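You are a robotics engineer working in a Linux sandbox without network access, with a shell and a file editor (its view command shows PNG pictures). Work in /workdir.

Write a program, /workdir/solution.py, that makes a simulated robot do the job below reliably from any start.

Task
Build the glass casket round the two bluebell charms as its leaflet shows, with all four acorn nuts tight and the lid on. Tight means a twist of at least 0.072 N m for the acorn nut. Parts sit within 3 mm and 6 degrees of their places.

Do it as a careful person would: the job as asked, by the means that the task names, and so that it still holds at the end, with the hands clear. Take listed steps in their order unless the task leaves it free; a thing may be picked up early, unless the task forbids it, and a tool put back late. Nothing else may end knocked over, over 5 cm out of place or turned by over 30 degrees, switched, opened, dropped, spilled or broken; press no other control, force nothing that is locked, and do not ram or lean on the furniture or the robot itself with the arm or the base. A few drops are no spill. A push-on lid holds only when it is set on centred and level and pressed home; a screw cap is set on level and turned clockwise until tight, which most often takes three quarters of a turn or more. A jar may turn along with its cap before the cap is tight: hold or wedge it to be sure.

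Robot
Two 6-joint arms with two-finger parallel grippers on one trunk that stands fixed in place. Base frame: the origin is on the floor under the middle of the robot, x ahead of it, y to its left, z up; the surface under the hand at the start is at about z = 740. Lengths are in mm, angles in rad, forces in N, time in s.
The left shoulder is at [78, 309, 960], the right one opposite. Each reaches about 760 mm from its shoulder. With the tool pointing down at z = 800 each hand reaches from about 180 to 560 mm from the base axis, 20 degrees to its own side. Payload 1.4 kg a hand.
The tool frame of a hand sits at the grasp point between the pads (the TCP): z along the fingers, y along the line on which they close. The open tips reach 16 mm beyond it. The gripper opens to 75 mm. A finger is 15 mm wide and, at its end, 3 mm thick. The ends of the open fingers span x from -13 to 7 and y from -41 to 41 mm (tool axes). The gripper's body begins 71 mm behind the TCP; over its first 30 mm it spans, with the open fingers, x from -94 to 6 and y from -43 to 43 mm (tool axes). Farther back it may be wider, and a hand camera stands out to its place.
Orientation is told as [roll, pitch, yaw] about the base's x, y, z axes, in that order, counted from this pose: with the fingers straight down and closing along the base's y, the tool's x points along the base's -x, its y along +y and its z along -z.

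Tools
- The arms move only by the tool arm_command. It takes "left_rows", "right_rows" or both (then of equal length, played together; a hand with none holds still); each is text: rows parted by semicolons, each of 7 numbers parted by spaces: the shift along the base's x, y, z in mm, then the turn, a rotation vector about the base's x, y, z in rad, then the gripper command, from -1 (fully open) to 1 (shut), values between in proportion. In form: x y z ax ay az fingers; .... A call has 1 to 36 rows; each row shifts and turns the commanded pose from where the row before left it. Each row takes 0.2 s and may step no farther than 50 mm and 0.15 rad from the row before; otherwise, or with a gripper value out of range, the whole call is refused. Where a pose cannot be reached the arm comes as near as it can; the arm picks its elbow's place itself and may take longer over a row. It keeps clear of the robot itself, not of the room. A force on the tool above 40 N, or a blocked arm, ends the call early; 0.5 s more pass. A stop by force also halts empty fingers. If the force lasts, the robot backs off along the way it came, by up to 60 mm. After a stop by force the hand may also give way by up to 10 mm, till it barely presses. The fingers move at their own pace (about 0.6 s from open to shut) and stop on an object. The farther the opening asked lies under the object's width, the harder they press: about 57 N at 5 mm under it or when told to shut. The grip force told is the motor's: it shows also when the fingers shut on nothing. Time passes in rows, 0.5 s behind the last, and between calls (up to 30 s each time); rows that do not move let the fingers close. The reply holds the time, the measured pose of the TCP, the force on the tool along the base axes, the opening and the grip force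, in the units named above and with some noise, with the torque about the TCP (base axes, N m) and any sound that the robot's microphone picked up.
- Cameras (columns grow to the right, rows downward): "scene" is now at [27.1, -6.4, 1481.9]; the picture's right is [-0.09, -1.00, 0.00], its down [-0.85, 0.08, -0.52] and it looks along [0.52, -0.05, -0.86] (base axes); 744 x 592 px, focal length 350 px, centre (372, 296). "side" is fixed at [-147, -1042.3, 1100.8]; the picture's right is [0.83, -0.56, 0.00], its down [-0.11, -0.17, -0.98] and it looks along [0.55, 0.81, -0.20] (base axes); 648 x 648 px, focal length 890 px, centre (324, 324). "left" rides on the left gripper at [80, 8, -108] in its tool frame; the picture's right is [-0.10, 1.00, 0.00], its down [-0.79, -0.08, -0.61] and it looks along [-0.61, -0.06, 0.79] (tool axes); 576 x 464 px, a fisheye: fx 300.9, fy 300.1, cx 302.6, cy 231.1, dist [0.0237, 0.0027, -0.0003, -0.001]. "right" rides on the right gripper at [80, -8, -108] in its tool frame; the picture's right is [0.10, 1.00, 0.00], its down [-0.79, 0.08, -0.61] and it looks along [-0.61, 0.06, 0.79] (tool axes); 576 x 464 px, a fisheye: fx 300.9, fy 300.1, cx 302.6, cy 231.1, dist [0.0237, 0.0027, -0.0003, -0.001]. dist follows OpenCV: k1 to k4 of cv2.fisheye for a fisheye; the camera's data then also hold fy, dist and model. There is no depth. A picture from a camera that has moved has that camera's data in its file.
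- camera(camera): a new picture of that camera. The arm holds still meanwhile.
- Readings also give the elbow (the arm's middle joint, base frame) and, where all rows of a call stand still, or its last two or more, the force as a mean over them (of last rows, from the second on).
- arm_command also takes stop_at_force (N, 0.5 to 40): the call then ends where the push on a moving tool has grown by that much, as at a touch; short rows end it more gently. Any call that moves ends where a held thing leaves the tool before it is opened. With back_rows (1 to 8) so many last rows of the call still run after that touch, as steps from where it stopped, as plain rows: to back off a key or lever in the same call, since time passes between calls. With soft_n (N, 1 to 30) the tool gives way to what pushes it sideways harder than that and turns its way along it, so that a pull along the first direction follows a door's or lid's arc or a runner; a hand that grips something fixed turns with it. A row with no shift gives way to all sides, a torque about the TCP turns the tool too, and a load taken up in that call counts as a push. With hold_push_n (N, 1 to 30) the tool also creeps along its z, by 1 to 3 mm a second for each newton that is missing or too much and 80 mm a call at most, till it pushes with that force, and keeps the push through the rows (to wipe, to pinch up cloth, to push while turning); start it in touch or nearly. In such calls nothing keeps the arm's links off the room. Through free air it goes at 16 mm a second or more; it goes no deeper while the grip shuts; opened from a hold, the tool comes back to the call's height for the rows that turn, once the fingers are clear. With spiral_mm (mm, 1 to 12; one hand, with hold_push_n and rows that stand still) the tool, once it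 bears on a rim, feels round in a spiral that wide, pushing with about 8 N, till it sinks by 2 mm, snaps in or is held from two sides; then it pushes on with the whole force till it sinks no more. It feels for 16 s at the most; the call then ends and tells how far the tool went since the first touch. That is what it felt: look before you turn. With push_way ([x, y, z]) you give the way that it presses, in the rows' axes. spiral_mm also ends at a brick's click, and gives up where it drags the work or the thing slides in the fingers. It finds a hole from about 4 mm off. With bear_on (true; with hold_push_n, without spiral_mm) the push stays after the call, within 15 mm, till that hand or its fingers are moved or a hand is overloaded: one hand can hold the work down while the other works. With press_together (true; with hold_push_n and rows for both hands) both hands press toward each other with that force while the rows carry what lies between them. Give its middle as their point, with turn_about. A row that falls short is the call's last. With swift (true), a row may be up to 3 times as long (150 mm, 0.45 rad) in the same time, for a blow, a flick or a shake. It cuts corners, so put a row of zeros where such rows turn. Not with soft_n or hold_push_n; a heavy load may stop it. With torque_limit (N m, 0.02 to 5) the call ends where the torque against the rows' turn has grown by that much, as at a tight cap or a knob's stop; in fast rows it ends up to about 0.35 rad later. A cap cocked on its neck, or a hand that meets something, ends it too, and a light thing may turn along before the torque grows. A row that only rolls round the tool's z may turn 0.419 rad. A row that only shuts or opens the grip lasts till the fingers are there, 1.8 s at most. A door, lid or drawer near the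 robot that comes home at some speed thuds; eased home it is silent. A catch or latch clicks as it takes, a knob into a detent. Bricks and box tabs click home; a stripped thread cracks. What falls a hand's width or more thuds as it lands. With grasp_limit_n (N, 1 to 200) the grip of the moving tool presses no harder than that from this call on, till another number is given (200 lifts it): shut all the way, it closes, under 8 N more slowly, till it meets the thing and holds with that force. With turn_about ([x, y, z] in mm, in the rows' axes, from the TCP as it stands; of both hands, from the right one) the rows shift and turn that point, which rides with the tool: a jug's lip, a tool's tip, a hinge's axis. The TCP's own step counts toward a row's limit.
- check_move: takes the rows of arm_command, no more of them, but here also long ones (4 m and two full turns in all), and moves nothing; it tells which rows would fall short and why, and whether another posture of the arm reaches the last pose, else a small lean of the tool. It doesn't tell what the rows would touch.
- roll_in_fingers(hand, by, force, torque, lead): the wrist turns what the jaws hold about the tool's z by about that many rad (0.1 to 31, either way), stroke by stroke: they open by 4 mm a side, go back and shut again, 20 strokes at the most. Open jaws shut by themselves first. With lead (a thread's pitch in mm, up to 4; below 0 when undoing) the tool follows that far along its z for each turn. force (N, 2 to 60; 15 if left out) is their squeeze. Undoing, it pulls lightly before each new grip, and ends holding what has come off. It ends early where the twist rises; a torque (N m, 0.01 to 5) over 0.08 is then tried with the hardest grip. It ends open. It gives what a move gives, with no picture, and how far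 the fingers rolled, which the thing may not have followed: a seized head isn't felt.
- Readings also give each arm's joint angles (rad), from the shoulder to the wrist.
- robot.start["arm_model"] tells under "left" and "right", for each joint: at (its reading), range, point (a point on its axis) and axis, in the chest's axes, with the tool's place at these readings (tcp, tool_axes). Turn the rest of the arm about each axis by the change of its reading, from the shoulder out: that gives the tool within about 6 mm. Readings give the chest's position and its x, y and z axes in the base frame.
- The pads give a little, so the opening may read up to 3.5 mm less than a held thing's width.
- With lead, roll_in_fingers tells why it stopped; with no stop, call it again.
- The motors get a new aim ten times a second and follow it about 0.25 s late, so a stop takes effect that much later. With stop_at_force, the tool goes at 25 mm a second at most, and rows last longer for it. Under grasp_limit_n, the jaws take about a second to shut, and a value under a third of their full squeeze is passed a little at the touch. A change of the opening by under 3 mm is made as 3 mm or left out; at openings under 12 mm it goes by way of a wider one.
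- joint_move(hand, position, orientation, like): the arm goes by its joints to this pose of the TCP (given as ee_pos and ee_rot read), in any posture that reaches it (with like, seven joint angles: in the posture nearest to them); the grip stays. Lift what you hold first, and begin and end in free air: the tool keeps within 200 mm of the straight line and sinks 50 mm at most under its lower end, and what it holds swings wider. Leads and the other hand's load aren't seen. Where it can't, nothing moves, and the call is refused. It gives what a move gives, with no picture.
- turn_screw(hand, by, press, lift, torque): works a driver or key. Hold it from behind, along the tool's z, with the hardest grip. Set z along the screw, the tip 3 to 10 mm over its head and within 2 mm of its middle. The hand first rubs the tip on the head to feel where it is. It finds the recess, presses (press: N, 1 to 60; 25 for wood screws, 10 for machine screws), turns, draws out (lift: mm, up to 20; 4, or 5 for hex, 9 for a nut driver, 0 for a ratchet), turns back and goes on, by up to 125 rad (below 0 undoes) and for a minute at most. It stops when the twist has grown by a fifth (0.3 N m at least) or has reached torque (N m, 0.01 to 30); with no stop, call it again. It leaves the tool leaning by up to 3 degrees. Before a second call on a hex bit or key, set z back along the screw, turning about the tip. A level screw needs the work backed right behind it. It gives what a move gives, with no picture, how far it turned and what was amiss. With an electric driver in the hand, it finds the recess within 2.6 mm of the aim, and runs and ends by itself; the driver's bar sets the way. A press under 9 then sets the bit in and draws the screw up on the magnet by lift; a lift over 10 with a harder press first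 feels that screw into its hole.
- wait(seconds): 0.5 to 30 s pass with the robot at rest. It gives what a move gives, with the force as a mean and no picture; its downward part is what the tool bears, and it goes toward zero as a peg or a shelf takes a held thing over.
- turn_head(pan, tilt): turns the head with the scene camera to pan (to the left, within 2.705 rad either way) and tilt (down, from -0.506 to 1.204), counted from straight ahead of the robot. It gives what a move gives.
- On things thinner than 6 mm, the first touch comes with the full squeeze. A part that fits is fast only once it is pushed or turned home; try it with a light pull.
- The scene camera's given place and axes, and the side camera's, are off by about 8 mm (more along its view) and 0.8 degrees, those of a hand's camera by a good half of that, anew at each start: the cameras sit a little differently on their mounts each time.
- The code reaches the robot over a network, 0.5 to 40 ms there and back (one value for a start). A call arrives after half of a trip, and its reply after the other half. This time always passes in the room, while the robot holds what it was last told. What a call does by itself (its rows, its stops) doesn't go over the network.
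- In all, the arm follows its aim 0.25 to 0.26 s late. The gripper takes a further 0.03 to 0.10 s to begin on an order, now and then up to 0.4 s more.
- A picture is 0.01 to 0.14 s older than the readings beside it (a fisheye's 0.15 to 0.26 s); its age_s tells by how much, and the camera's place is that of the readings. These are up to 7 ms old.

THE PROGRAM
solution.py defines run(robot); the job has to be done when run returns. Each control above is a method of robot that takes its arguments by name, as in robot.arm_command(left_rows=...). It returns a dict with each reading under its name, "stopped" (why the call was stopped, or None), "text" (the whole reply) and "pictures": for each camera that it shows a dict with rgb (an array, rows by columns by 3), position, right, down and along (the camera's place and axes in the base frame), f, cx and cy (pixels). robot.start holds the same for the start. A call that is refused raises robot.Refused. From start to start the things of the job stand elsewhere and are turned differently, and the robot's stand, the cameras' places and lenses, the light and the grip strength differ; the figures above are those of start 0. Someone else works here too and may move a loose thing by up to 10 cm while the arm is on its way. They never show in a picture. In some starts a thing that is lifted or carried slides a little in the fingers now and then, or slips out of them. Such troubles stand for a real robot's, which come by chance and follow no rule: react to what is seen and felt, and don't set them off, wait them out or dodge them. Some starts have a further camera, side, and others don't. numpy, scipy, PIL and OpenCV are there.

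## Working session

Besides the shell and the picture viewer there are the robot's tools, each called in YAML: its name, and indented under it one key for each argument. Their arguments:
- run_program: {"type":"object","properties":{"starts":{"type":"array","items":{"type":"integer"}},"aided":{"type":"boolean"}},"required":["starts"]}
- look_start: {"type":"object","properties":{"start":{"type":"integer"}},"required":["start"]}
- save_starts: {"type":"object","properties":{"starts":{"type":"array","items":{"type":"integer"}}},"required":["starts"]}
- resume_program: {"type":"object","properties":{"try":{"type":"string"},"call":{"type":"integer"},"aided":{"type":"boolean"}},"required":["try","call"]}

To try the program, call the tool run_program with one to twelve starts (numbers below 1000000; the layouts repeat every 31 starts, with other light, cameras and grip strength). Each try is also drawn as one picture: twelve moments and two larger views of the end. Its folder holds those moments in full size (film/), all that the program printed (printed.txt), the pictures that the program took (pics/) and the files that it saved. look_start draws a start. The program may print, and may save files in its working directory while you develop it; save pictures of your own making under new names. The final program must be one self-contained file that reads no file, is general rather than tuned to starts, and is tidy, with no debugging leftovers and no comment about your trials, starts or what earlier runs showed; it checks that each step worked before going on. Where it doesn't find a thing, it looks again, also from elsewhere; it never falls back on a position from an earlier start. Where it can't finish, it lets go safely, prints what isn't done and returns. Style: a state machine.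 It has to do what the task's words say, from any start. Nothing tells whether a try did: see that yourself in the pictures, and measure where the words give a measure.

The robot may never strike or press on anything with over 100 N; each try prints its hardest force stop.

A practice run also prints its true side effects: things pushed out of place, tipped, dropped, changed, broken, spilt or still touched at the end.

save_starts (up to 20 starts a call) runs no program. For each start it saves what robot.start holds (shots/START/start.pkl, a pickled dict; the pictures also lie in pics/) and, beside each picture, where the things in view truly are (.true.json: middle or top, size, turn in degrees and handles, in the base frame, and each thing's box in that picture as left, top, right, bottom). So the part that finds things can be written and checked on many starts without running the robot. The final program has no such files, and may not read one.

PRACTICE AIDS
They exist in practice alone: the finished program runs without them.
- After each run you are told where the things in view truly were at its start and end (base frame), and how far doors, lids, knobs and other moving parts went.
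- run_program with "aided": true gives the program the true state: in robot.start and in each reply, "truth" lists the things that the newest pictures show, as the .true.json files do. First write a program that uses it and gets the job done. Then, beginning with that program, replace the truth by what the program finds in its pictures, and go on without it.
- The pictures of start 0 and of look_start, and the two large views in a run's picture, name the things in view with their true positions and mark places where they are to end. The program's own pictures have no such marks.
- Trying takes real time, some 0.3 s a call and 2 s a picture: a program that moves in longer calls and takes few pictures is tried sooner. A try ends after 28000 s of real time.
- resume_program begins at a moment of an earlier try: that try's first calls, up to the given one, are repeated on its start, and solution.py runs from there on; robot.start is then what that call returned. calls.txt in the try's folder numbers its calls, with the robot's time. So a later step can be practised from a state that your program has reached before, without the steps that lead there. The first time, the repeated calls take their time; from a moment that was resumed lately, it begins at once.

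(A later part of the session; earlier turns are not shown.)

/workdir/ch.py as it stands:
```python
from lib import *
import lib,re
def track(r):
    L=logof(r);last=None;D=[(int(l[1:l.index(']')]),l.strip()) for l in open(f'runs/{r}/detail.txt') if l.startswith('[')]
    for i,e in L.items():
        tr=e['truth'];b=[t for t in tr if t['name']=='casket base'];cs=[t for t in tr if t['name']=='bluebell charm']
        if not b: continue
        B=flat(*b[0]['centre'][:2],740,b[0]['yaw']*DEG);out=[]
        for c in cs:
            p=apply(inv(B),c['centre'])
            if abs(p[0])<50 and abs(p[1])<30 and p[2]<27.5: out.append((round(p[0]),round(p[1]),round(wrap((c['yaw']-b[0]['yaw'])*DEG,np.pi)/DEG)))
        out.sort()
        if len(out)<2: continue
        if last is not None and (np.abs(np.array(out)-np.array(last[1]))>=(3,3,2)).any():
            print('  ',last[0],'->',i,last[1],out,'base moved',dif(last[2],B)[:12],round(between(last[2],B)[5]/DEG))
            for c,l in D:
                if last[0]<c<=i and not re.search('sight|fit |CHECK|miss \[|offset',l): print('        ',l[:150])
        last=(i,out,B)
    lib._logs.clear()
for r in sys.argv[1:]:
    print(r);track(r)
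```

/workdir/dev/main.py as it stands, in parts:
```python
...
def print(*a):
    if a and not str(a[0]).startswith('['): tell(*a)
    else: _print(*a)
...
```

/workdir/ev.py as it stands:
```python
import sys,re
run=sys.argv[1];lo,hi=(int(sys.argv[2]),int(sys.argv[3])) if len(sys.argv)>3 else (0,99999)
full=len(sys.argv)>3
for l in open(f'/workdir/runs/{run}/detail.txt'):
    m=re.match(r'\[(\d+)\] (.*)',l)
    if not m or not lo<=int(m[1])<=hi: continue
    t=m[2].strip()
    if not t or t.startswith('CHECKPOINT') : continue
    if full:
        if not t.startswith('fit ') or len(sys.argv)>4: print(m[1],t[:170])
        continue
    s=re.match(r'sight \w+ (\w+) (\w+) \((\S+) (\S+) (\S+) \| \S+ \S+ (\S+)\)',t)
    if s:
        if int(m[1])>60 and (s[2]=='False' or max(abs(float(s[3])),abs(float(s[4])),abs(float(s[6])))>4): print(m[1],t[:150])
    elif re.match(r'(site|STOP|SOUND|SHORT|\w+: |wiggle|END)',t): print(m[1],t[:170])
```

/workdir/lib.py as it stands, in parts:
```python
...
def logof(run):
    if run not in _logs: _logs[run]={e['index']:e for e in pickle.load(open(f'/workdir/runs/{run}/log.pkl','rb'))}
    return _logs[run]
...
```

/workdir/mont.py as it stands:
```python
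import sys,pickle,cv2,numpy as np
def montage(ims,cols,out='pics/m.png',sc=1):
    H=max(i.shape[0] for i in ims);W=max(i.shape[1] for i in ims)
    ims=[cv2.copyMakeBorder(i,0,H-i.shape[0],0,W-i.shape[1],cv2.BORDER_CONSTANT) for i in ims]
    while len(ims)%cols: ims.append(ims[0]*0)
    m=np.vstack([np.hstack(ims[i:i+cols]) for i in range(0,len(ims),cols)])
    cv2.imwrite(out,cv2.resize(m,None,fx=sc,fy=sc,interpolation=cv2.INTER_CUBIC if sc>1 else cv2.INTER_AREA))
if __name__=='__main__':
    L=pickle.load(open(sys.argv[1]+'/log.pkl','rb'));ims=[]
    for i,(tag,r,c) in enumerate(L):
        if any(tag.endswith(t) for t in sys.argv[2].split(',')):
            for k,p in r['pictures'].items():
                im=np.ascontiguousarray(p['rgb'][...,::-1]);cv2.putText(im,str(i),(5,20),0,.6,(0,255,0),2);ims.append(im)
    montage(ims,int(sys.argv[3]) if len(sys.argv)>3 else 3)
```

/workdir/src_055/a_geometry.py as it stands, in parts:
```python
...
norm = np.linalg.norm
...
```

View /workdir/pics/m.png

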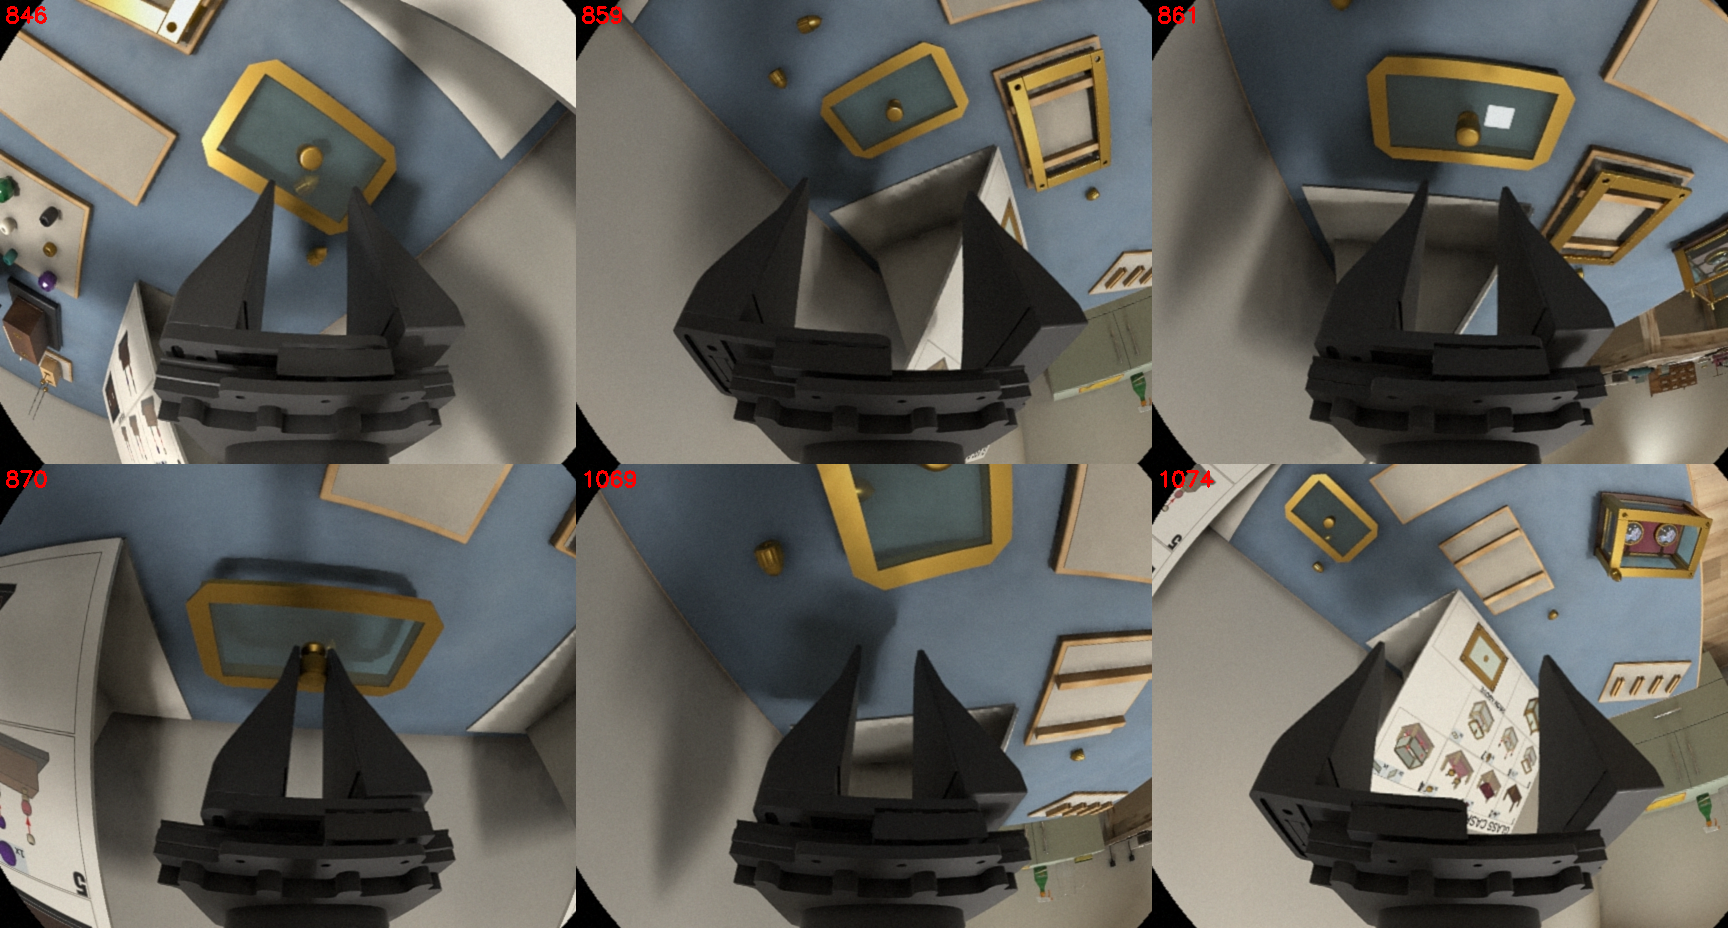

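```bash
cd /workdir && python3 ev.py 055_start208 0 215 | cut -c1-170 | grep "take\|review\|:\|anyhow\|down" | head -40; cat > t1.py <<'E'
from lib import *
run='055_start208'
L=logof(run)
last={}
for i,e in L.items():
    if i>1080: break
    for t in e.get('truth') or []:
        n=t['name']
        if ('lid' in n or 'nut' in n) and t['centre'][1]<-330:
            c=np.array(t['centre'])
            if n not in last or norm(last[n]-c)>4: print(i,n,c,t['tilt']); last[n]=c
E
python3 t1.py | head -40; python3 ch.py 055_start213
```

```text
47 review cushion 0.73 0.73 (-0.50 -0.50 0.00 | 0.00 0.00 -0.69)
47 review lid 0.95 0.95 (-0.50 -0.50 0.00 | 0.00 0.00 -0.03)
47 review base 0.9 0.9 (0.50 0.50 0.00 | 0.00 0.00 -0.33)
47 review rack 0.46 0.46 (-0.50 0.00 0.00 | 0.00 0.00 0.69)
47 review rim 0.82 0.82 (-2.50 -0.50 0.00 | 0.00 0.00 0.38)
75 take cushion right tilt 5 cost 4.68 (343.3 18.4 740.0 yaw 37.7 slant 0.0) -> (436.0 -420.0 740.0 yaw 15.3 slant 0.0)
97 down (1.21 -0.68 -0.03 | 0.12 -0.36 0.04)
99 take lid right tilt 0 cost 12.06 (409.5 -91.9 739.8 yaw 72.3 slant 0.0) -> (520.0 -360.0 740.0 yaw -44.7 slant 0.0)
116 down (2.27 1.76 8.29 | 0.55 -0.43 -0.10)
118 take base left tilt 0 cost 0.0 (506.9 47.6 740.4 yaw -46.0 slant 0.0) -> (370.0 -40.0 740.0 yaw -75.0 slant 0.0)
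141 down (0.42 -0.85 0.53 | -0.32 -0.42 -0.16)
145 take cushion right tilt 5 cost 4.56 (437.2 -420.7 740.0 yaw 15.4 slant 0.0) -> (369.7 -40.2 752.1 yaw 104.9 slant 0.0)
148 fit_cushion: the cushion is not where it was
151 review cushion 0.64 0.72 (-24.50 -15.50 0.00 | 0.00 0.00 -1.41)
151 review lid 0.74 0.74 (2.00 -2.50 0.00 | 0.00 0.00 -0.38)
151 review base 0.94 0.94 (-0.50 -1.50 0.00 | 0.00 0.00 2.12)
151 review rack 0.49 0.49 (0.50 -2.50 0.00 | 0.00 0.00 2.12)
151 review rim 0.82 0.82 (-2.50 -0.50 0.00 | 0.00 0.00 0.69)
153 anyhow cushion 0.41 (411.7 -438.4 738.6 yaw 15.1 slant 1.7)
156 review cushion 0.67 0.69 (-18.00 -20.50 0.00 | 0.00 0.00 -2.12)
156 review lid 0.69 0.69 (9.50 -6.00 0.00 | 0.00 0.00 -0.38)
156 review base 0.95 0.95 (5.50 -5.00 0.00 | 0.00 0.00 3.20)
156 review rack 0.51 0.51 (8.00 -3.50 0.00 | 0.00 0.00 0.74)
156 review rim 0.79 0.79 (3.50 -3.50 0.00 | 0.00 0.00 1.05)
158 anyhow cushion 0.36 (410.7 -437.7 739.0 yaw 15.1 slant 0.1)
158 take cushion right tilt 5 cost 10.85 (410.7 -437.7 739.8 yaw 15.1 slant 0.0) -> (369.7 -40.2 751.9 yaw 104.9 slant 0.0)
214 take charm right tilt 0 cost 5.77 (343.2 -237.0 748.3 yaw 108.9 slant 0.0) -> (362.1 -14.7 762.1 yaw 15.1 slant 0.0)
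9 acorn nut [ 519. -384.  747.] 90
9 acorn nut [ 518. -450.  747.] 90
11 acorn nut [ 519. -384.  747.] 90
11 acorn nut [ 518. -450.  747.] 90
13 acorn nut [ 519. -384.  747.] 90
13 acorn nut [ 518. -450.  747.] 90
15 acorn nut [ 519. -384.  747.] 90
15 acorn nut [ 518. -450.  747.] 90
17 acorn nut [ 519. -384.  747.] 90
17 acorn nut [ 518. -450.  747.] 90
19 acorn nut [ 519. -384.  747.] 90
19 acorn nut [ 518. -450.  747.] 90
21 acorn nut [ 519. -384.  747.] 90
21 acorn nut [ 518. -450.  747.] 90
23 acorn nut [ 519. -384.  747.] 90
23 acorn nut [ 518. -450.  747.] 90
25 acorn nut [ 519. -384.  747.] 90
25 acorn nut [ 518. -450.  747.] 90
28 acorn nut [ 519. -384.  747.] 90
28 acorn nut [ 518. -450.  747.] 90
30 acorn nut [ 519. -384.  747.] 90
30 acorn nut [ 518. -450.  747.] 90
32 acorn nut [ 519. -384.  747.] 90
32 acorn nut [ 518. -450.  747.] 90
34 acorn nut [ 519. -384.  747.] 90
34 acorn nut [ 518. -450.  747.] 90
36 acorn nut [ 519. -384.  747.] 90
36 acorn nut [ 518. -450.  747.] 90
38 acorn nut [ 519. -384.  747.] 90
38 acorn nut [ 518. -450.  747.] 90
40 acorn nut [ 519. -384.  747.] 90
40 acorn nut [ 518. -450.  747.] 90
42 acorn nut [ 519. -384.  747.] 90
42 acorn nut [ 518. -450.  747.] 90
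44 acorn nut [ 519. -384.  747.] 90
44 acorn nut [ 518. -450.  747.] 90
51 acorn nut [ 519. -384.  747.] 90
51 acorn nut [ 518. -450.  747.] 90
54 acorn nut [ 519. -384.  747.] 90
54 acorn nut [ 518. -450.  747.] 90
055_start213
   635 -> 650 [(-27, -8, 0), (27, -10, 0)] [(-25, -7, 2), (29, -6, 3)] base moved (0.00 0.00 0 0
         [636]    ease (0.51 1.71 9.03 | 0.11 -0.16 0.13)
         [638]    ease (-0.79 0.83 8.84 | 0.07 -0.13 0.24)
         [640]    ease (-1.07 0.24 8.64 | 0.02 -0.11 0.38)
         [642]    ease (0.06 0.90 8.94 | 0.07 -0.14 0.39)
         [644]    ease (0.52 -0.32 9.67 | 0.11 -0.18 0.47)
         [645]    eased (-0.30 -0.39 3.57 | 0.12 0.10 0.44)
         [647]    on stud 3.68 (-0.29 -0.22 3.68 | 0.21 0.04 0.39)
         [650]    started [-0.29  0.16  2.36] True
   1045 -> 1054 [(-25, -8, 2), (29, -7, 3)] [(-24, -10, 4), (29, -8, 5)] base moved (-1.00 0.00  1
         [1046]    ease (1.20 -1.38 9.06 | -0.05 -0.23 0.07)
         [1048]    ease (-0.16 -0.36 8.97 | -0.08 -0.28 0.15)
         [1049]    eased (-0.80 0.49 3.85 | 0.12 -0.12 0.12)
         [1051]    on stud 3.65 (-0.84 0.46 3.65 | 0.12 -0.12 0.13)
         [1054]    started [-0.36  0.15  1.82] TrueException ignored on flushing sys.stdout:
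BrokenPipeError: [Errno 32] Broken pipe
/workdir/ch.py:17: SyntaxWarning: invalid escape sequence '\['
  if last[0]<c<=i and not re.search('sight|fit |CHECK|miss \[|offset',l): print('        ',l[:150])
```

```bash
cd /workdir && cat src/g_handling.py
```

```text
# ---------------------------------------------------------------- ways to hold the parts

TIP_CORNERS = np.array([(6.7, 0, 16.8), (-4.2, 0, 16.2)])
TILTS = np.arange(-35, 46, 5) * DEG
QUARTERS = np.arange(4) * np.pi / 2
HALVES = QUARTERS[::2]
COVERS = ("rim", "lid")


class Grip:
    """The tool's pose on a thing, with the width between the pads and the opening to come in with.

    The fingertips go no lower than `floor`; at 0, they feel for what the thing lies on.
    """

    def __init__(self, point, yaw, tilt, depth, floor, width, opening, force, cost=0.0, lean=0.0):
        T = hand_pose((0, 0, 0), yaw, tilt, lean)
        T[:3, 3] = point - T[:3, :3] @ (1, 0, 16.5 - depth)
        T[2, 3] += max(floor - apply(T, TIP_CORNERS)[:, 2].min(), 0)
        self.pose, self.tilt, self.width, self.opening, self.force, self.cost = T, tilt, width, opening, force, cost
        self.feels = apply(T, TIP_CORNERS)[:, 2].min() < 0.01 and floor == 0


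def grips(thing):
    if thing.kind == "base":
        return [Grip((x, y, 47), yaw, tilt, 12, 0, 12, 34, 60, abs(tilt) * 10)
                for x, y in STUDS for yaw in QUARTERS for tilt in TILTS]
    if thing.kind == "cushion":
        return [Grip((0, 0, 6), yaw, tilt, 4, 2, 58, 75, 35, abs(tilt - 0.1) * 10) for yaw in HALVES for tilt in TILTS]
    if thing.kind == "charm":
        across = [Grip((0, 0, 3), yaw + turn, tilt, 4.5, 0, 34, 46, 25, abs(tilt) * 10 + abs(turn) * 2)
                  for yaw in HALVES for turn in np.arange(-45, 46, 15) * DEG for tilt in TILTS]
        # From the disc's far side to the tip of the bail.
        along = [Grip(rz(turn) @ (15 * np.cos(turn) - 6, -15 * np.sin(turn), 3), yaw + turn + np.pi / 2, tilt, 4.5, 0, 34, 66, 25,
                      abs(tilt) * 10 + 8 + abs(turn) * 15) for yaw in HALVES for turn in np.arange(-15, 16, 5) * DEG for tilt in TILTS]
        return across + along
    if thing.kind == "lid":
        return [Grip((0, 0, 21), yaw, tilt, 7, 12, 14, 34, 40, abs(tilt) * 10 + 6 * abs(np.cos(yaw)))
                for yaw in np.arange(12) * np.pi / 6 for tilt in TILTS]
    if thing.kind == "rim":
        bars = [(x, y, 0) for x in (-15, 0, 15) for y in (37.5, -37.5)]
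        bars += [(x, y, np.pi / 2) for x in (57.5, -57.5) for y in (-15, 0, 15)]
        floor = -4 if thing.place[2] > TABLE + 8 else 0
        return [Grip((x, y, 2), along + yaw, tilt, 5, floor, 13, 24, 60, abs(tilt) * 8 + np.hypot(x, y) / 15 - 2.5)
                for x, y, along in bars for yaw in HALVES for tilt in TILTS]
    if thing.kind == "nut":
        return upright_nut_grips(TILTS) if stands(thing) else LYING_NUT_GRIPS
    return [Grip((0, 0, PANE_HEIGHT - 7), yaw, tilt, 8, 0, 3, 20, 50, abs(tilt) * 10) for yaw in HALVES for tilt in TILTS]


def seating_grips(thing):
    """The grips from which the camera sees well enough how a part goes to its seat."""
    choices = [grip for grip in grips(thing) if thing.kind != "charm" or abs(grip.tilt) < 21 * DEG and grip.opening < 50]
    for grip in choices if thing.kind in COVERS else ():
        grip.cost += max(grip.tilt / DEG - 20, 0)
    return choices


def rail_grips(lean=0.0):
    """Grips on the rack's rails. One that leans must be light, or it would tip the rack."""
    return [Grip((0, (k - 1.5) * PANE_PITCH, 15), yaw, tilt, 4, 10, 15.8, 30, 8 if lean else 40, abs(tilt) * 10, lean)
            for k in range(4) for yaw in HALVES for tilt in TILTS]


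def casket_grips():
    """Grips on the middle of a bar of the seated rim, to slide the casket by."""
    bars = [(0, y, 0) for y in (37.5, -37.5)] + [(x, 0, np.pi / 2) for x in (57.5, -57.5)]
    return [Grip((x, y, POST_TOP + 2), along + yaw, tilt, 4, 0, 13, 24, 40, abs(tilt) * 10)
            for x, y, along in bars for yaw in HALVES for tilt in TILTS if abs(tilt) < (0.2 if x else 0.45)]


def rake_grips(rim):
    """Grips near the end of one of the rim's bars, with the fingers pointing along it. A short bar needs a deeper one."""
    tilts, deep = np.arange(35, 56, 4) * DEG, -4 if rim.place[2] > TABLE + 8 else -1.5
    return [Grip((-39.5 * s, y, 2.7), (1 - s) * np.pi / 2, tilt, 0, -1.5, 13, 24, 60)
            for s in (1, -1) for y in (37.5, -37.5) for tilt in tilts] + [
            Grip((x, -19 * s, 2.7), s * np.pi / 2, tilt, 3.5, deep, 13, 24, 60, 15)
            for s in (1, -1) for x in (57.5, -57.5) for tilt in tilts]


def upright_nut_grips(tilts):
    return [Grip((0, 0, 4), yaw, tilt, 5.5, 0, 12.8, 26, 30, abs(tilt) * 10)
            for yaw in np.arange(24) * np.pi / 12 for tilt in tilts]


def lying_nut_grip(yaw, skew, tilt, aside=0.0):
    """A grip across a lying nut. `pointing` tells how far the fingers lean toward its flat end."""
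    width = 12.8 * np.cos(skew) + 16 * abs(np.sin(skew))
    grip = Grip(rz(yaw + skew) @ (aside, 0, 6.4), yaw + skew, tilt, 7, 0, 12.8, width + 14, 30, abs(tilt) * 4 + abs(skew) * 15 + abs(aside))
    grip.pointing = -tilt * np.cos(yaw) * (skew == aside == 0)
    if skew == aside == 0:
        grip.pose[0, 3] -= apply(grip.pose, TIP_CORNERS)[:, 0].min() + NUT_MIDDLE - 0.6 if grip.pointing > 0.2 else 2
    grip.pose = inv(lying((0, 0), 0, 0)) @ grip.pose
    return grip


LYING_NUT_GRIPS = [lying_nut_grip(*way) for way in itertools.product(HALVES, np.arange(-80, 81, 20) * DEG, TILTS)]
LYING_NUT_GRIPS += [lying_nut_grip(*way) for way in itertools.product(HALVES, np.arange(-80, 91, 10) * DEG, TILTS[1::3], (-3, 3))]
UPRIGHTING_GRIPS = [grip for grip in LYING_NUT_GRIPS if grip.pointing > 0.4]


def edge_grips(nut):
    """Shallow grips on a nut that lies against a board, with one fingertip on that board."""
    choices = [copy.copy(grip) for grip in grips(nut)]
    for grip in choices:
        grip.pose = inv(nut.pose) @ shift(z=BOARD) @ nut.pose @ grip.pose
    return choices


class Plan:
    def __init__(self, arm, grip, target, cost):
        self.arm, self.grip, self.target, self.cost = arm, grip, target, cost


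def reach_cost(arm, T, lift=15):
    """How near the arm is to the end of its reach at a pose, and that much above it."""
    spare = arm.spare(T)
    if spare >= 8:
        spare = min(spare, arm.spare(shift(z=lift) @ T))
    return np.inf if spare < 8 or arm.distance(T[:3, 3]) < 130 else max(45 - spare, 0) ** 2 / 150


def seating_cost(arm, T):
    return 2 * reach_cost(arm, T, 60)


def failure_cost(arm, grip, thing):
    return 6 * sum(other is arm and norm(between(failed.pose, grip.pose)[3:]) < 0.22 for other, failed in thing.failures) ** 2


def room_cost(arm, T, gap, thing, ignore=()):
    """How tight it is for the hand to come down to a pose."""
    points = placed(arm.side, T, hand_points(gap))
    if thing.kind in ("charm", "nut"):
        points[:, 2] = np.maximum(points[:, 2], points[:, 2].min() + 5)
    ignore = [thing, *thing.parts, *ignore]
    room = min(arm.scene.clearance(points + (0, 0, z), ignore, table=False) for z in (0, 12, 30))
    room = min(room, apply(T, BULK_POINTS)[:, 2].min() - TABLE - 5)
    return np.inf if room < 0.5 else max(7 - room, 0) ** 2 / 4


def approach_cost(arm, grip, thing, ignore=()):
    """How tight it is for the hand to get at a thing, and whether something hides a small one from its camera."""
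    T = thing.pose @ grip.pose
    cost = room_cost(arm, T, grip.opening, thing, ignore)
    if thing.kind in SMALL and cost < np.inf:
        line = np.linspace(apply(shift(z=28) @ T, arm.mount[:3, 3]), thing.middle, 25)[:-3]
        cost += 12 * (arm.scene.clearance(line, [thing, *ignore], table=False) < 3)
    return cost


def pick_cost(rig, thing, ignore=(), choices=None):
    """How hard it is to pick a thing up, at best."""
    picks = [(grip.cost + reach_cost(arm, thing.pose @ grip.pose), arm, grip) for arm in rig.arms for grip in choices or grips(thing)]
    least = np.inf
    for cost, arm, grip in sorted(picks, key=lambda pick: pick[0]):
        if cost < least:
            least = min(least, cost + approach_cost(arm, grip, thing, ignore))
    return least


def plan(rig, thing, targets, choices=None, arms=None, end_cost=reach_cost):
    """The best arm and grip to bring a thing to one of the targets (pose, cost), or None."""
    chosen, least, picks = None, np.inf, []
    for arm, grip in itertools.product(arms or rig.arms, grips(thing) if choices is None else choices):
        picks.append((grip.cost + failure_cost(arm, grip, thing) + reach_cost(arm, thing.pose @ grip.pose), arm, grip))
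    for cost, arm, grip in sorted(picks, key=lambda pick: pick[0]):
        if cost >= least:
            break
        cost += approach_cost(arm, grip, thing)
        if cost >= least:
            continue
        ends = [(cost + extra + end_cost(arm, target @ grip.pose), target)
                for target, extra in (targets(grip) if callable(targets) else targets) if cost + extra < least]
        for total, target in sorted(ends, key=lambda end: end[0])[:60]:
            if total >= least:
                break
            total += room_cost(arm, target @ grip.pose, grip.width + 6, thing)
            if total < least:
                chosen, least = Plan(arm, grip, target, total), total
    return chosen


def endings(rig, thing, targets, choices, count=30):
    """The best ways to hold a thing at the targets: (cost, arm, grip)."""
    ways = sorted(((grip.cost + extra + seating_cost(arm, target @ grip.pose), arm, grip, target)
                   for arm, grip, (target, extra) in itertools.product(rig.arms, choices, targets)), key=lambda way: way[0])
    found = []
    for cost, arm, grip, target in ways:
        if cost == np.inf or len(found) == count:
            break
        cost += room_cost(arm, target @ grip.pose, grip.width + 6, thing)
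        if cost < np.inf:
            found.append((cost, arm, grip))
    return found


def onward_cost(ways, T):
    return min((cost + reach_cost(arm, T @ grip.pose) for cost, arm, grip in ways), default=np.inf)


# ---------------------------------------------------------------- picking up and setting down

def above(arm, T, height):
    return arm.within_reach(shift(z=height) @ T, 8)


def grasp(arm, thing, grip):
    """Comes down on a thing from just above, and shuts the hand on it."""
    goal, touches = thing.pose @ grip.pose, grip.feels and (thing.kind == "nut" or slant(thing.pose) < 3 * DEG)
    if arm.glide(shift(z=4) @ goal, hold=1):
        raise Trouble("the hand met something over the " + thing.kind)
    if touches:
        arm.settle(shift(z=2.5) @ goal, (1.2, 1.2, 2.5), 1.0 * DEG, 4)
        high = press_down(arm, goal, 0, beyond=6)
        say('   touch', high, dif(goal, arm.pose))
        if high > {"nut": 6.5, "charm": 5}.get(thing.kind, 3.5):
            raise Trouble("the fingers came down on the " + thing.kind)
    else:
        arm.settle(goal, (1.5, 1.5, 1.0), 1.0 * DEG, 5)
        arm.relax()
    gap = arm.shut(grip.force)
    if not max(grip.width - 5, 1) < gap < grip.opening - 6:
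        release(arm, grip.opening)
        raise Lost(thing, "was missed by the fingers")
    hold = inv(arm.pose) @ shift(z=(arm.pose[2, 3] - goal[2, 3]) * touches) @ thing.pose
    hold[1, 3] -= apply(hold, grip.pose[:3, 3])[1]
    arm.held, arm.hold, arm.least_gap, thing.anchor = thing, hold, 0.55 * gap, None


def release(arm, opening, rise=45):
    arm.held = None
    arm.open_to(opening)
    arm.rise(rise, 15)


def press_down(arm, goal, press=3.0, beyond=8.0, follow=True):
    """Lowers the hand until it bears on something or is beyond the goal. Tells how far above the goal it ends."""
    if arm.pose[2, 3] - goal[2, 3] > 9:
        arm.glide(shift(z=4) @ goal, pace=6, hold=1)
    heights = [np.inf, arm.pose[2, 3]]
    for _ in range(14 + int(press / 2)):
        move = (goal[:3, 3] - arm.pose[:3, 3]) * (follow and arm.push < 4)
        stopped = arm.nudge((*np.clip(move[:2], -0.7, 0.7), -2.5), hold=1)
        heights.append(arm.pose[2, 3])
        bears = (arm.push > 7.5 + press or arm.force[2] > 13 + 1.5 * press) and heights[-3] - heights[-1] < 1.6
        if stopped or bears or heights[-1] < goal[2, 3] - beyond:
            break
    return heights[-1] - goal[2, 3]


def wiggle(arm, radius):
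    """Works the hand round in a small spiral and back to its middle, keeping its push."""
    u = np.arange(1, 25) / 24
    size, angle = radius * np.minimum(np.sqrt(u / 0.7), (1 - u) / 0.3), 8 * np.pi * u
    arm.send([moved(arm.aim, np.array([r * np.cos(a), r * np.sin(a), 0, 0, 0, r / 300 * np.sin(2.3 * a)]))
              for r, a in zip(size, angle)], hold=1)
```

```bash
cd /workdir && cat jolt.py; python3 jolt.py $(ls runs | grep ^055_) 2>&1 | cut -c1-170 | head -70
```

```text
from lib import *
import lib,re
def charms(e):
    tr=e['truth'];b=[t for t in tr if t['name']=='casket base'];cs=[t for t in tr if t['name']=='bluebell charm']
    if not b: return None
    B=flat(*b[0]['centre'][:2],740,b[0]['yaw']*DEG);out=[]
    for c in cs:
        p=apply(inv(B),c['centre'])
        if abs(p[0])<50 and abs(p[1])<30 and p[2]<27.5: out.append((p[0],p[1],wrap((c['yaw']-b[0]['yaw'])*DEG,np.pi)/DEG))
    return (np.array(sorted(out)),B) if len(out)==2 else None
for r in sys.argv[1:]:
    L=logof(r);D=[(int(l[1:l.index(']')]),l.strip()) for l in open(f'runs/{r}/detail.txt') if l.startswith('[')]
    M={m['call']:m for m in pickle.load(open(f'runs/{r}/moves.pkl','rb'))}
    for k,(c,l) in enumerate(D):
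        if 'on stud' in l:
            c0,miss=next((a,b) for a,b in D[k::-1] if ' miss [' in b);c1,st=next((a,b) for a,b in D[k:] if 'started' in b)
            A,B=charms(L[c0]),charms(L[c1])
            if A is None or B is None: continue
            d=B[0]-A[0]
            path=np.array([M[i]['pose'][:3,3] for i in range(c0+1,c1) if i in M])-L[c0]['tool'][:3,3]
            print(r[-3:],c,M[c]['arm'][0],'JOLT %.0f %.1f'%(abs(d[:,2]).max(),norm(d[:,:2],axis=1).max()),re.sub(r'\s+',' ',miss.split('miss')[1]),'|',l.split('on stud')[1],'| hand',np.round(path[-4:-1,:2].ravel(),1),'base',dif(A[1],B[1])[1:11])
    lib._logs.clear()
188 759 r JOLT 0 1.4  [ 0.04 -0.14 1.14] [ 0.12 -0.06 -0.12] |  3.71 (0.13 0.22 3.71 | 0.07 -0.17 0.01) | hand [ 0.1  0.1  0.2  0.1  1.  -1.5] base 1.00 1.00 
188 883 r JOLT 0 0.0  [ 0.44 -0.02 1.49] [ 0.28 -0.22 -0.14] |  3.65 (-0.29 0.03 3.65 | -0.26 0.06 0.17) | hand [-0.1  0.1  0.1 -0.1  0.7 -2.3] base 0.00 0.00 
188 1048 l JOLT 1 1.0  [-0.51 0.3 -0.38] [0.02 0.01 0.24] |  3.4 (0.96 -0.34 3.40 | 0.01 0.04 -0.07) | hand [ 0.5  0.   0.5 -0.  -0.2 -0.5] base 1.00 0.00 
188 1209 l JOLT 0 1.0  [0.14 0.5 0.51] [0.08 0.05 0.05] |  4.52 (0.37 -0.16 4.52 | -0.16 0.10 -0.05) | hand [ 0.5  0.3  0.5  0.3 -1.9 -2.9] base 0.00 1.00 
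198 782 r JOLT 0 1.0  [ 0.41 -0.43 0.4 ] [0.14 0.15 0.19] |  3.82 (-0.47 0.10 3.82 | -0.10 -0.18 -0.23) | hand [-0.  -0.3 -0.  -0.3 -0.   0.4] base 0.00 0.00 
198 922 l JOLT 1 0.5  [-0.16 0.07 0.15] [0.11 0.07 0.21] |  3.59 (0.15 -0.02 3.59 | -0.08 0.04 -0.29) | hand [ 0.1 -0.   0.1  0.  -0.8 -1.2] base 0.00 0.00 
198 1092 r JOLT 0 1.4  [ 0.34 -0.52 -0.4 ] [ 0.09 -0.02 -0.2 ] |  3.12 (0.28 -0.62 3.12 | 0.17 -0.10 -0.04) | hand [ 0.6 -1.2  0.6 -1.2  2.3 -3. ] base 0.00 -1.00
198 1251 l JOLT 0 1.0  [ 0.32 -0.22 0.52] [-0.07 -0.01 -0.01] |  2.84 (0.04 0.56 2.84 | -0.09 -0.30 0.00) | hand [ 0.1  0.6  0.4  0.4 -1.4 -1.5] base 0.00 0.00 
199 613 r JOLT 1 1.4  [-0.1 0.23 0.46] [ 0.27 0.03 -0.23] |  3.93 (0.27 -0.38 3.93 | -0.03 -0.30 0.28) | hand [ 0.1 -0.2  0.2 -0.2 -0.2 -0.2] base 0.00 1.00 
199 730 r JOLT 0 1.0  [ 0.42 -0.62 1.6 ] [ 0.07 0.05 -0.29] |  3.83 (2.00 0.94 3.83 | 0.23 -0.56 0.18) | hand [ 1.8  0.2  2.4  0.3  2.  -0.7] base 1.00 0.00 
199 763 r JOLT 1 1.0  [-0.2 -0.55 -0.24] [-0.04 -0.03 -0.02] |  2.85 (0.37 0.03 2.85 | 0.33 -0.25 -0.03) | hand [ 0.1 -0.2  0.1 -0.5  0.6  0.6] base 0.00 0.00 
199 1159 l JOLT 1 0.6  [-0.12 -0.21 0.43] [-0.12 0.08 -0.14] |  3.48 (0.06 0.35 3.48 | 0.09 -0.18 0.18) | hand [ 0.   0.2 -0.   0.2 -1.  -1.1] base 0.00 0.00 
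199 1332 l JOLT 0 0.0  [-0.27 0.71 0.93] [0.01 0.02 0.32] |  3.56 (0.84 -0.97 3.56 | -0.20 -0.24 -0.27) | hand [ 0.5 -0.2  0.5 -0.2 -0.4 -1.8] base 0.00 0.00 
201 793 r JOLT 0 0.0  [-0.09 0.28 0.38] [-0.08 0.04 0.13] |  3.63 (1.45 0.43 3.63 | 0.17 -0.22 -0.25) | hand [1.3 0.6 1.4 0.7 2.1 0.6] base 0.00 0.00 
202 661 r JOLT 0 1.4  [ 0.71 -0.47 0.23] [ 0.03 -0.02 0.12] |  3.06 (-0.54 -0.20 3.06 | 0.09 -0.32 0.08) | hand [ 0.2 -0.8  0.2 -0.7 -0.3  0.1] base 0.00 -1.00
202 800 r JOLT 0 0.0  [ 0.29 0.28 -0.62] [ 0.1 0.12 -0.06] |  3.52 (0.55 0.18 3.52 | -0.06 -0.27 -0.10) | hand [ 0.9  0.5  0.9  0.5  1.5 -0.1] base 1.00 1.00 
202 936 l JOLT 1 0.5  [ 0.17 -0.51 0.38] [-0.04 -0.09 -0.13] |  2.9 (0.16 0.55 2.90 | -0.22 -0.47 0.20) | hand [ 0.4  0.   0.3  0.1 -0.9 -3.5] base 0.00 0.00 
202 1101 l JOLT 1 0.5  [ 0.29 0.35 -0.77] [ 0.28 -0.11 0.1 ] |  4.11 (-0.48 -0.44 4.11 | -0.34 -0.05 -0.19) | hand [-0.1 -0.2 -0.2 -0.2 -1.4 -1.8] base 0.00 0.00 
203 635 r JOLT 1 0.5  [ 0.5 -0.51 0.52] [-0.01 0.04 -0.14] |  4.12 (-0.07 0.25 4.12 | -0.06 -0.13 0.09) | hand [ 0.3 -0.   0.5 -0.2 -0.  -0. ] base 0.00 0.00 
205 707 r JOLT 3 3.2  [-0.27 0.47 -0.44] [ 0.01 -0.05 -0.02] |  3.36 (0.22 -1.07 3.36 | 0.02 -0.10 -0.09) | hand [-0.2 -0.5 -0.1 -0.6  0.2 -1.7] base 0.00 0.00 
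205 838 l JOLT 1 1.0  [-0.04 0.23 -1.5 ] [-0.03 -0.05 -0.15] |  3.64 (0.29 -0.18 3.64 | 0.06 -0.26 0.32) | hand [ 0.2  0.   0.2  0.1 -1.7 -3. ] base 0.00 -1.00
205 967 r JOLT 0 1.4  [ 0.12 -0.17 0.03] [-0.07 0.16 -0.16] |  4.15 (-0.46 0.81 4.15 | 0.07 -0.16 0.19) | hand [-0.4  0.7 -0.3  0.7 -1.4  0.6] base 0.00 0.00 
205 1097 l JOLT 0 0.0  [-0.31 -0.02 -0.03] [ 0.08 0.07 -0.1 ] |  3.3 (0.75 0.14 3.30 | -0.10 -0.25 0.14) | hand [ 0.5  0.1  0.5  0.1 -2.1 -2. ] base 0.00 0.00 
206 763 l JOLT 0 0.0  [-0.1 -0.02 -0.45] [-0.07 0.11 -0.05] |  3.37 (1.28 -0.51 3.37 | 0.08 -0.05 -0.07) | hand [ 1.2 -0.5  1.2 -0.5  0.  -1.4] base 0.00 0.00 
206 916 l JOLT 0 1.0  [-0.04 -0.14 0.33] [ 0.08 0.05 -0.15] |  3.48 (-0.12 0.06 3.48 | -0.08 -0.06 0.19) | hand [-0.1 -0.1 -0.1 -0.1  0.2  0.4] base 0.00 0.00 
206 1097 r JOLT 3 2.0  [-0.12 -0.08 -0.01] [-0.18 -0.16 0.02] |  2.01 (0.72 -0.85 2.01 | 0.49 -0.42 -0.17) | hand [ 0.5 -0.9  0.5 -0.9  0.7 -0.7] base 0.00 -1.00
206 1236 r JOLT 0 1.0  [ 0.53 -0.53 0.02] [-0.01 0.16 -0.01] |  3.51 (0.26 -0.36 3.51 | -0.19 -0.05 -0.14) | hand [ 0.7 -0.6  0.9 -0.9  3.1 -3.1] base 0.00 -1.00
208 985 r JOLT 2 2.8  [-0.31 -0.42 0.05] [ 0.02 -0.06 0.04] |  3.46 (0.35 0.07 3.46 | 0.16 -0.50 0.22) | hand [ 0.  -0.4  0.  -0.4  1.8 -3.2] base 0.00 0.00 
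211 789 r JOLT 0 1.0  [-0.04 0.52 0.91] [ 0.06 -0.14 0.16] |  2.72 (0.46 -0.31 2.72 | 0.11 0.01 -0.35) | hand [ 0.4  0.2  0.4  0.2  3.1 -4.5] base 0.00 0.00 
211 955 r JOLT 2 2.2  [-0.1 0.18 -1.31] [ 0.01 -0.02 0.07] |  3.06 (-0.11 -0.67 3.06 | 0.15 -0.14 -0.17) | hand [-0.4 -0.4 -0.2 -0.5  1.6 -2.9] base 0.00 0.00 
211 1121 l JOLT 2 0.0  [0.15 0.06 0.98] [ 0.1 -0.01 0.11] |  3.08 (-0.08 0.33 3.08 | -0.25 -0.48 -0.12) | hand [0.2 0.4 0.1 0.4 0.5 0.5] base 1.00 0.00 
211 1259 l JOLT 1 0.6  [0.22 0.06 0.94] [ 0.04 -0.02 -0.03] |  3.46 (-0.10 -0.64 3.46 | 0.12 -0.02 -0.07) | hand [ 0.1 -0.6  0.2 -0.6 -0.3 -1.4] base 0.00 -1.00
212 742 r JOLT 4 2.2  [ 0.08 -0.51 0.49] [-0.04 0.01 0.1 ] |  3.05 (0.57 -0.68 3.05 | 0.04 -0.61 -0.18) | hand [ 0.7 -1.2  0.7 -1.2  1.2 -2.5] base 1.00 -1.00
212 890 l JOLT 1 1.0  [ 0.48 0.4 -0.29] [-0. -0.15 0.18] |  3.4 (-0.14 0.81 3.40 | -0.10 -0.23 -0.16) | hand [ 0.3  1.2  0.3  1.2 -1.1 -0.7] base 0.00 0.00 
212 1023 l JOLT 1 2.2  [-0.36 0.07 -1.58] [ 0.19 0.23 -0.15] |  3.79 (-0.54 0.25 3.79 | -0.13 -0.25 0.31) | hand [-0.8  0.4 -0.7  0.3 -0.5  0.7] base 0.00 0.00 
212 1178 r JOLT 1 0.0  [ 0.11 -0.27 -0.24] [ 0.27 -0.13 -0.1 ] |  4.03 (-0.62 -0.47 4.03 | -0.11 -0.07 0.03) | hand [-0.5 -0.8 -0.5 -0.8  1.3 -2.2] base 0.00 0.00 
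213 647 r JOLT 3 3.6  [ 0.4 -0.61 -0.03] [ 0.02 0.07 -0.12] |  3.68 (-0.29 -0.22 3.68 | 0.21 0.04 0.39) | hand [ 0.1 -1.   0.1 -0.8 -0.6 -0.7] base 0.00 0.00 
213 783 r JOLT 0 1.0  [0.03 0.16 0.09] [ 0.03 0.04 -0.11] |  3.35 (0.21 -0.25 3.35 | 0.35 -0.25 -0.07) | hand [ 0.3  0.   0.3 -0.   0.9 -2. ] base 1.00 0.00 
213 913 l JOLT 1 1.0  [ 0.4 -0.14 0.78] [ 0.07 -0.01 0.14] |  3.6 (0.86 -0.18 3.60 | -0.38 -0.77 -0.01) | hand [ 1.1 -0.3  1.2 -0.3 -0.4 -1.7] base 0.00 0.00 
213 1051 l JOLT 2 2.7  [ 0.02 0.64 -1.55] [ 0.03 0.18 -0.05] |  3.65 (-0.84 0.46 3.65 | 0.12 -0.12 0.13) | hand [-0.7  1.1 -0.7  1.1 -2.3  0.5] base -1.00 0.00
```

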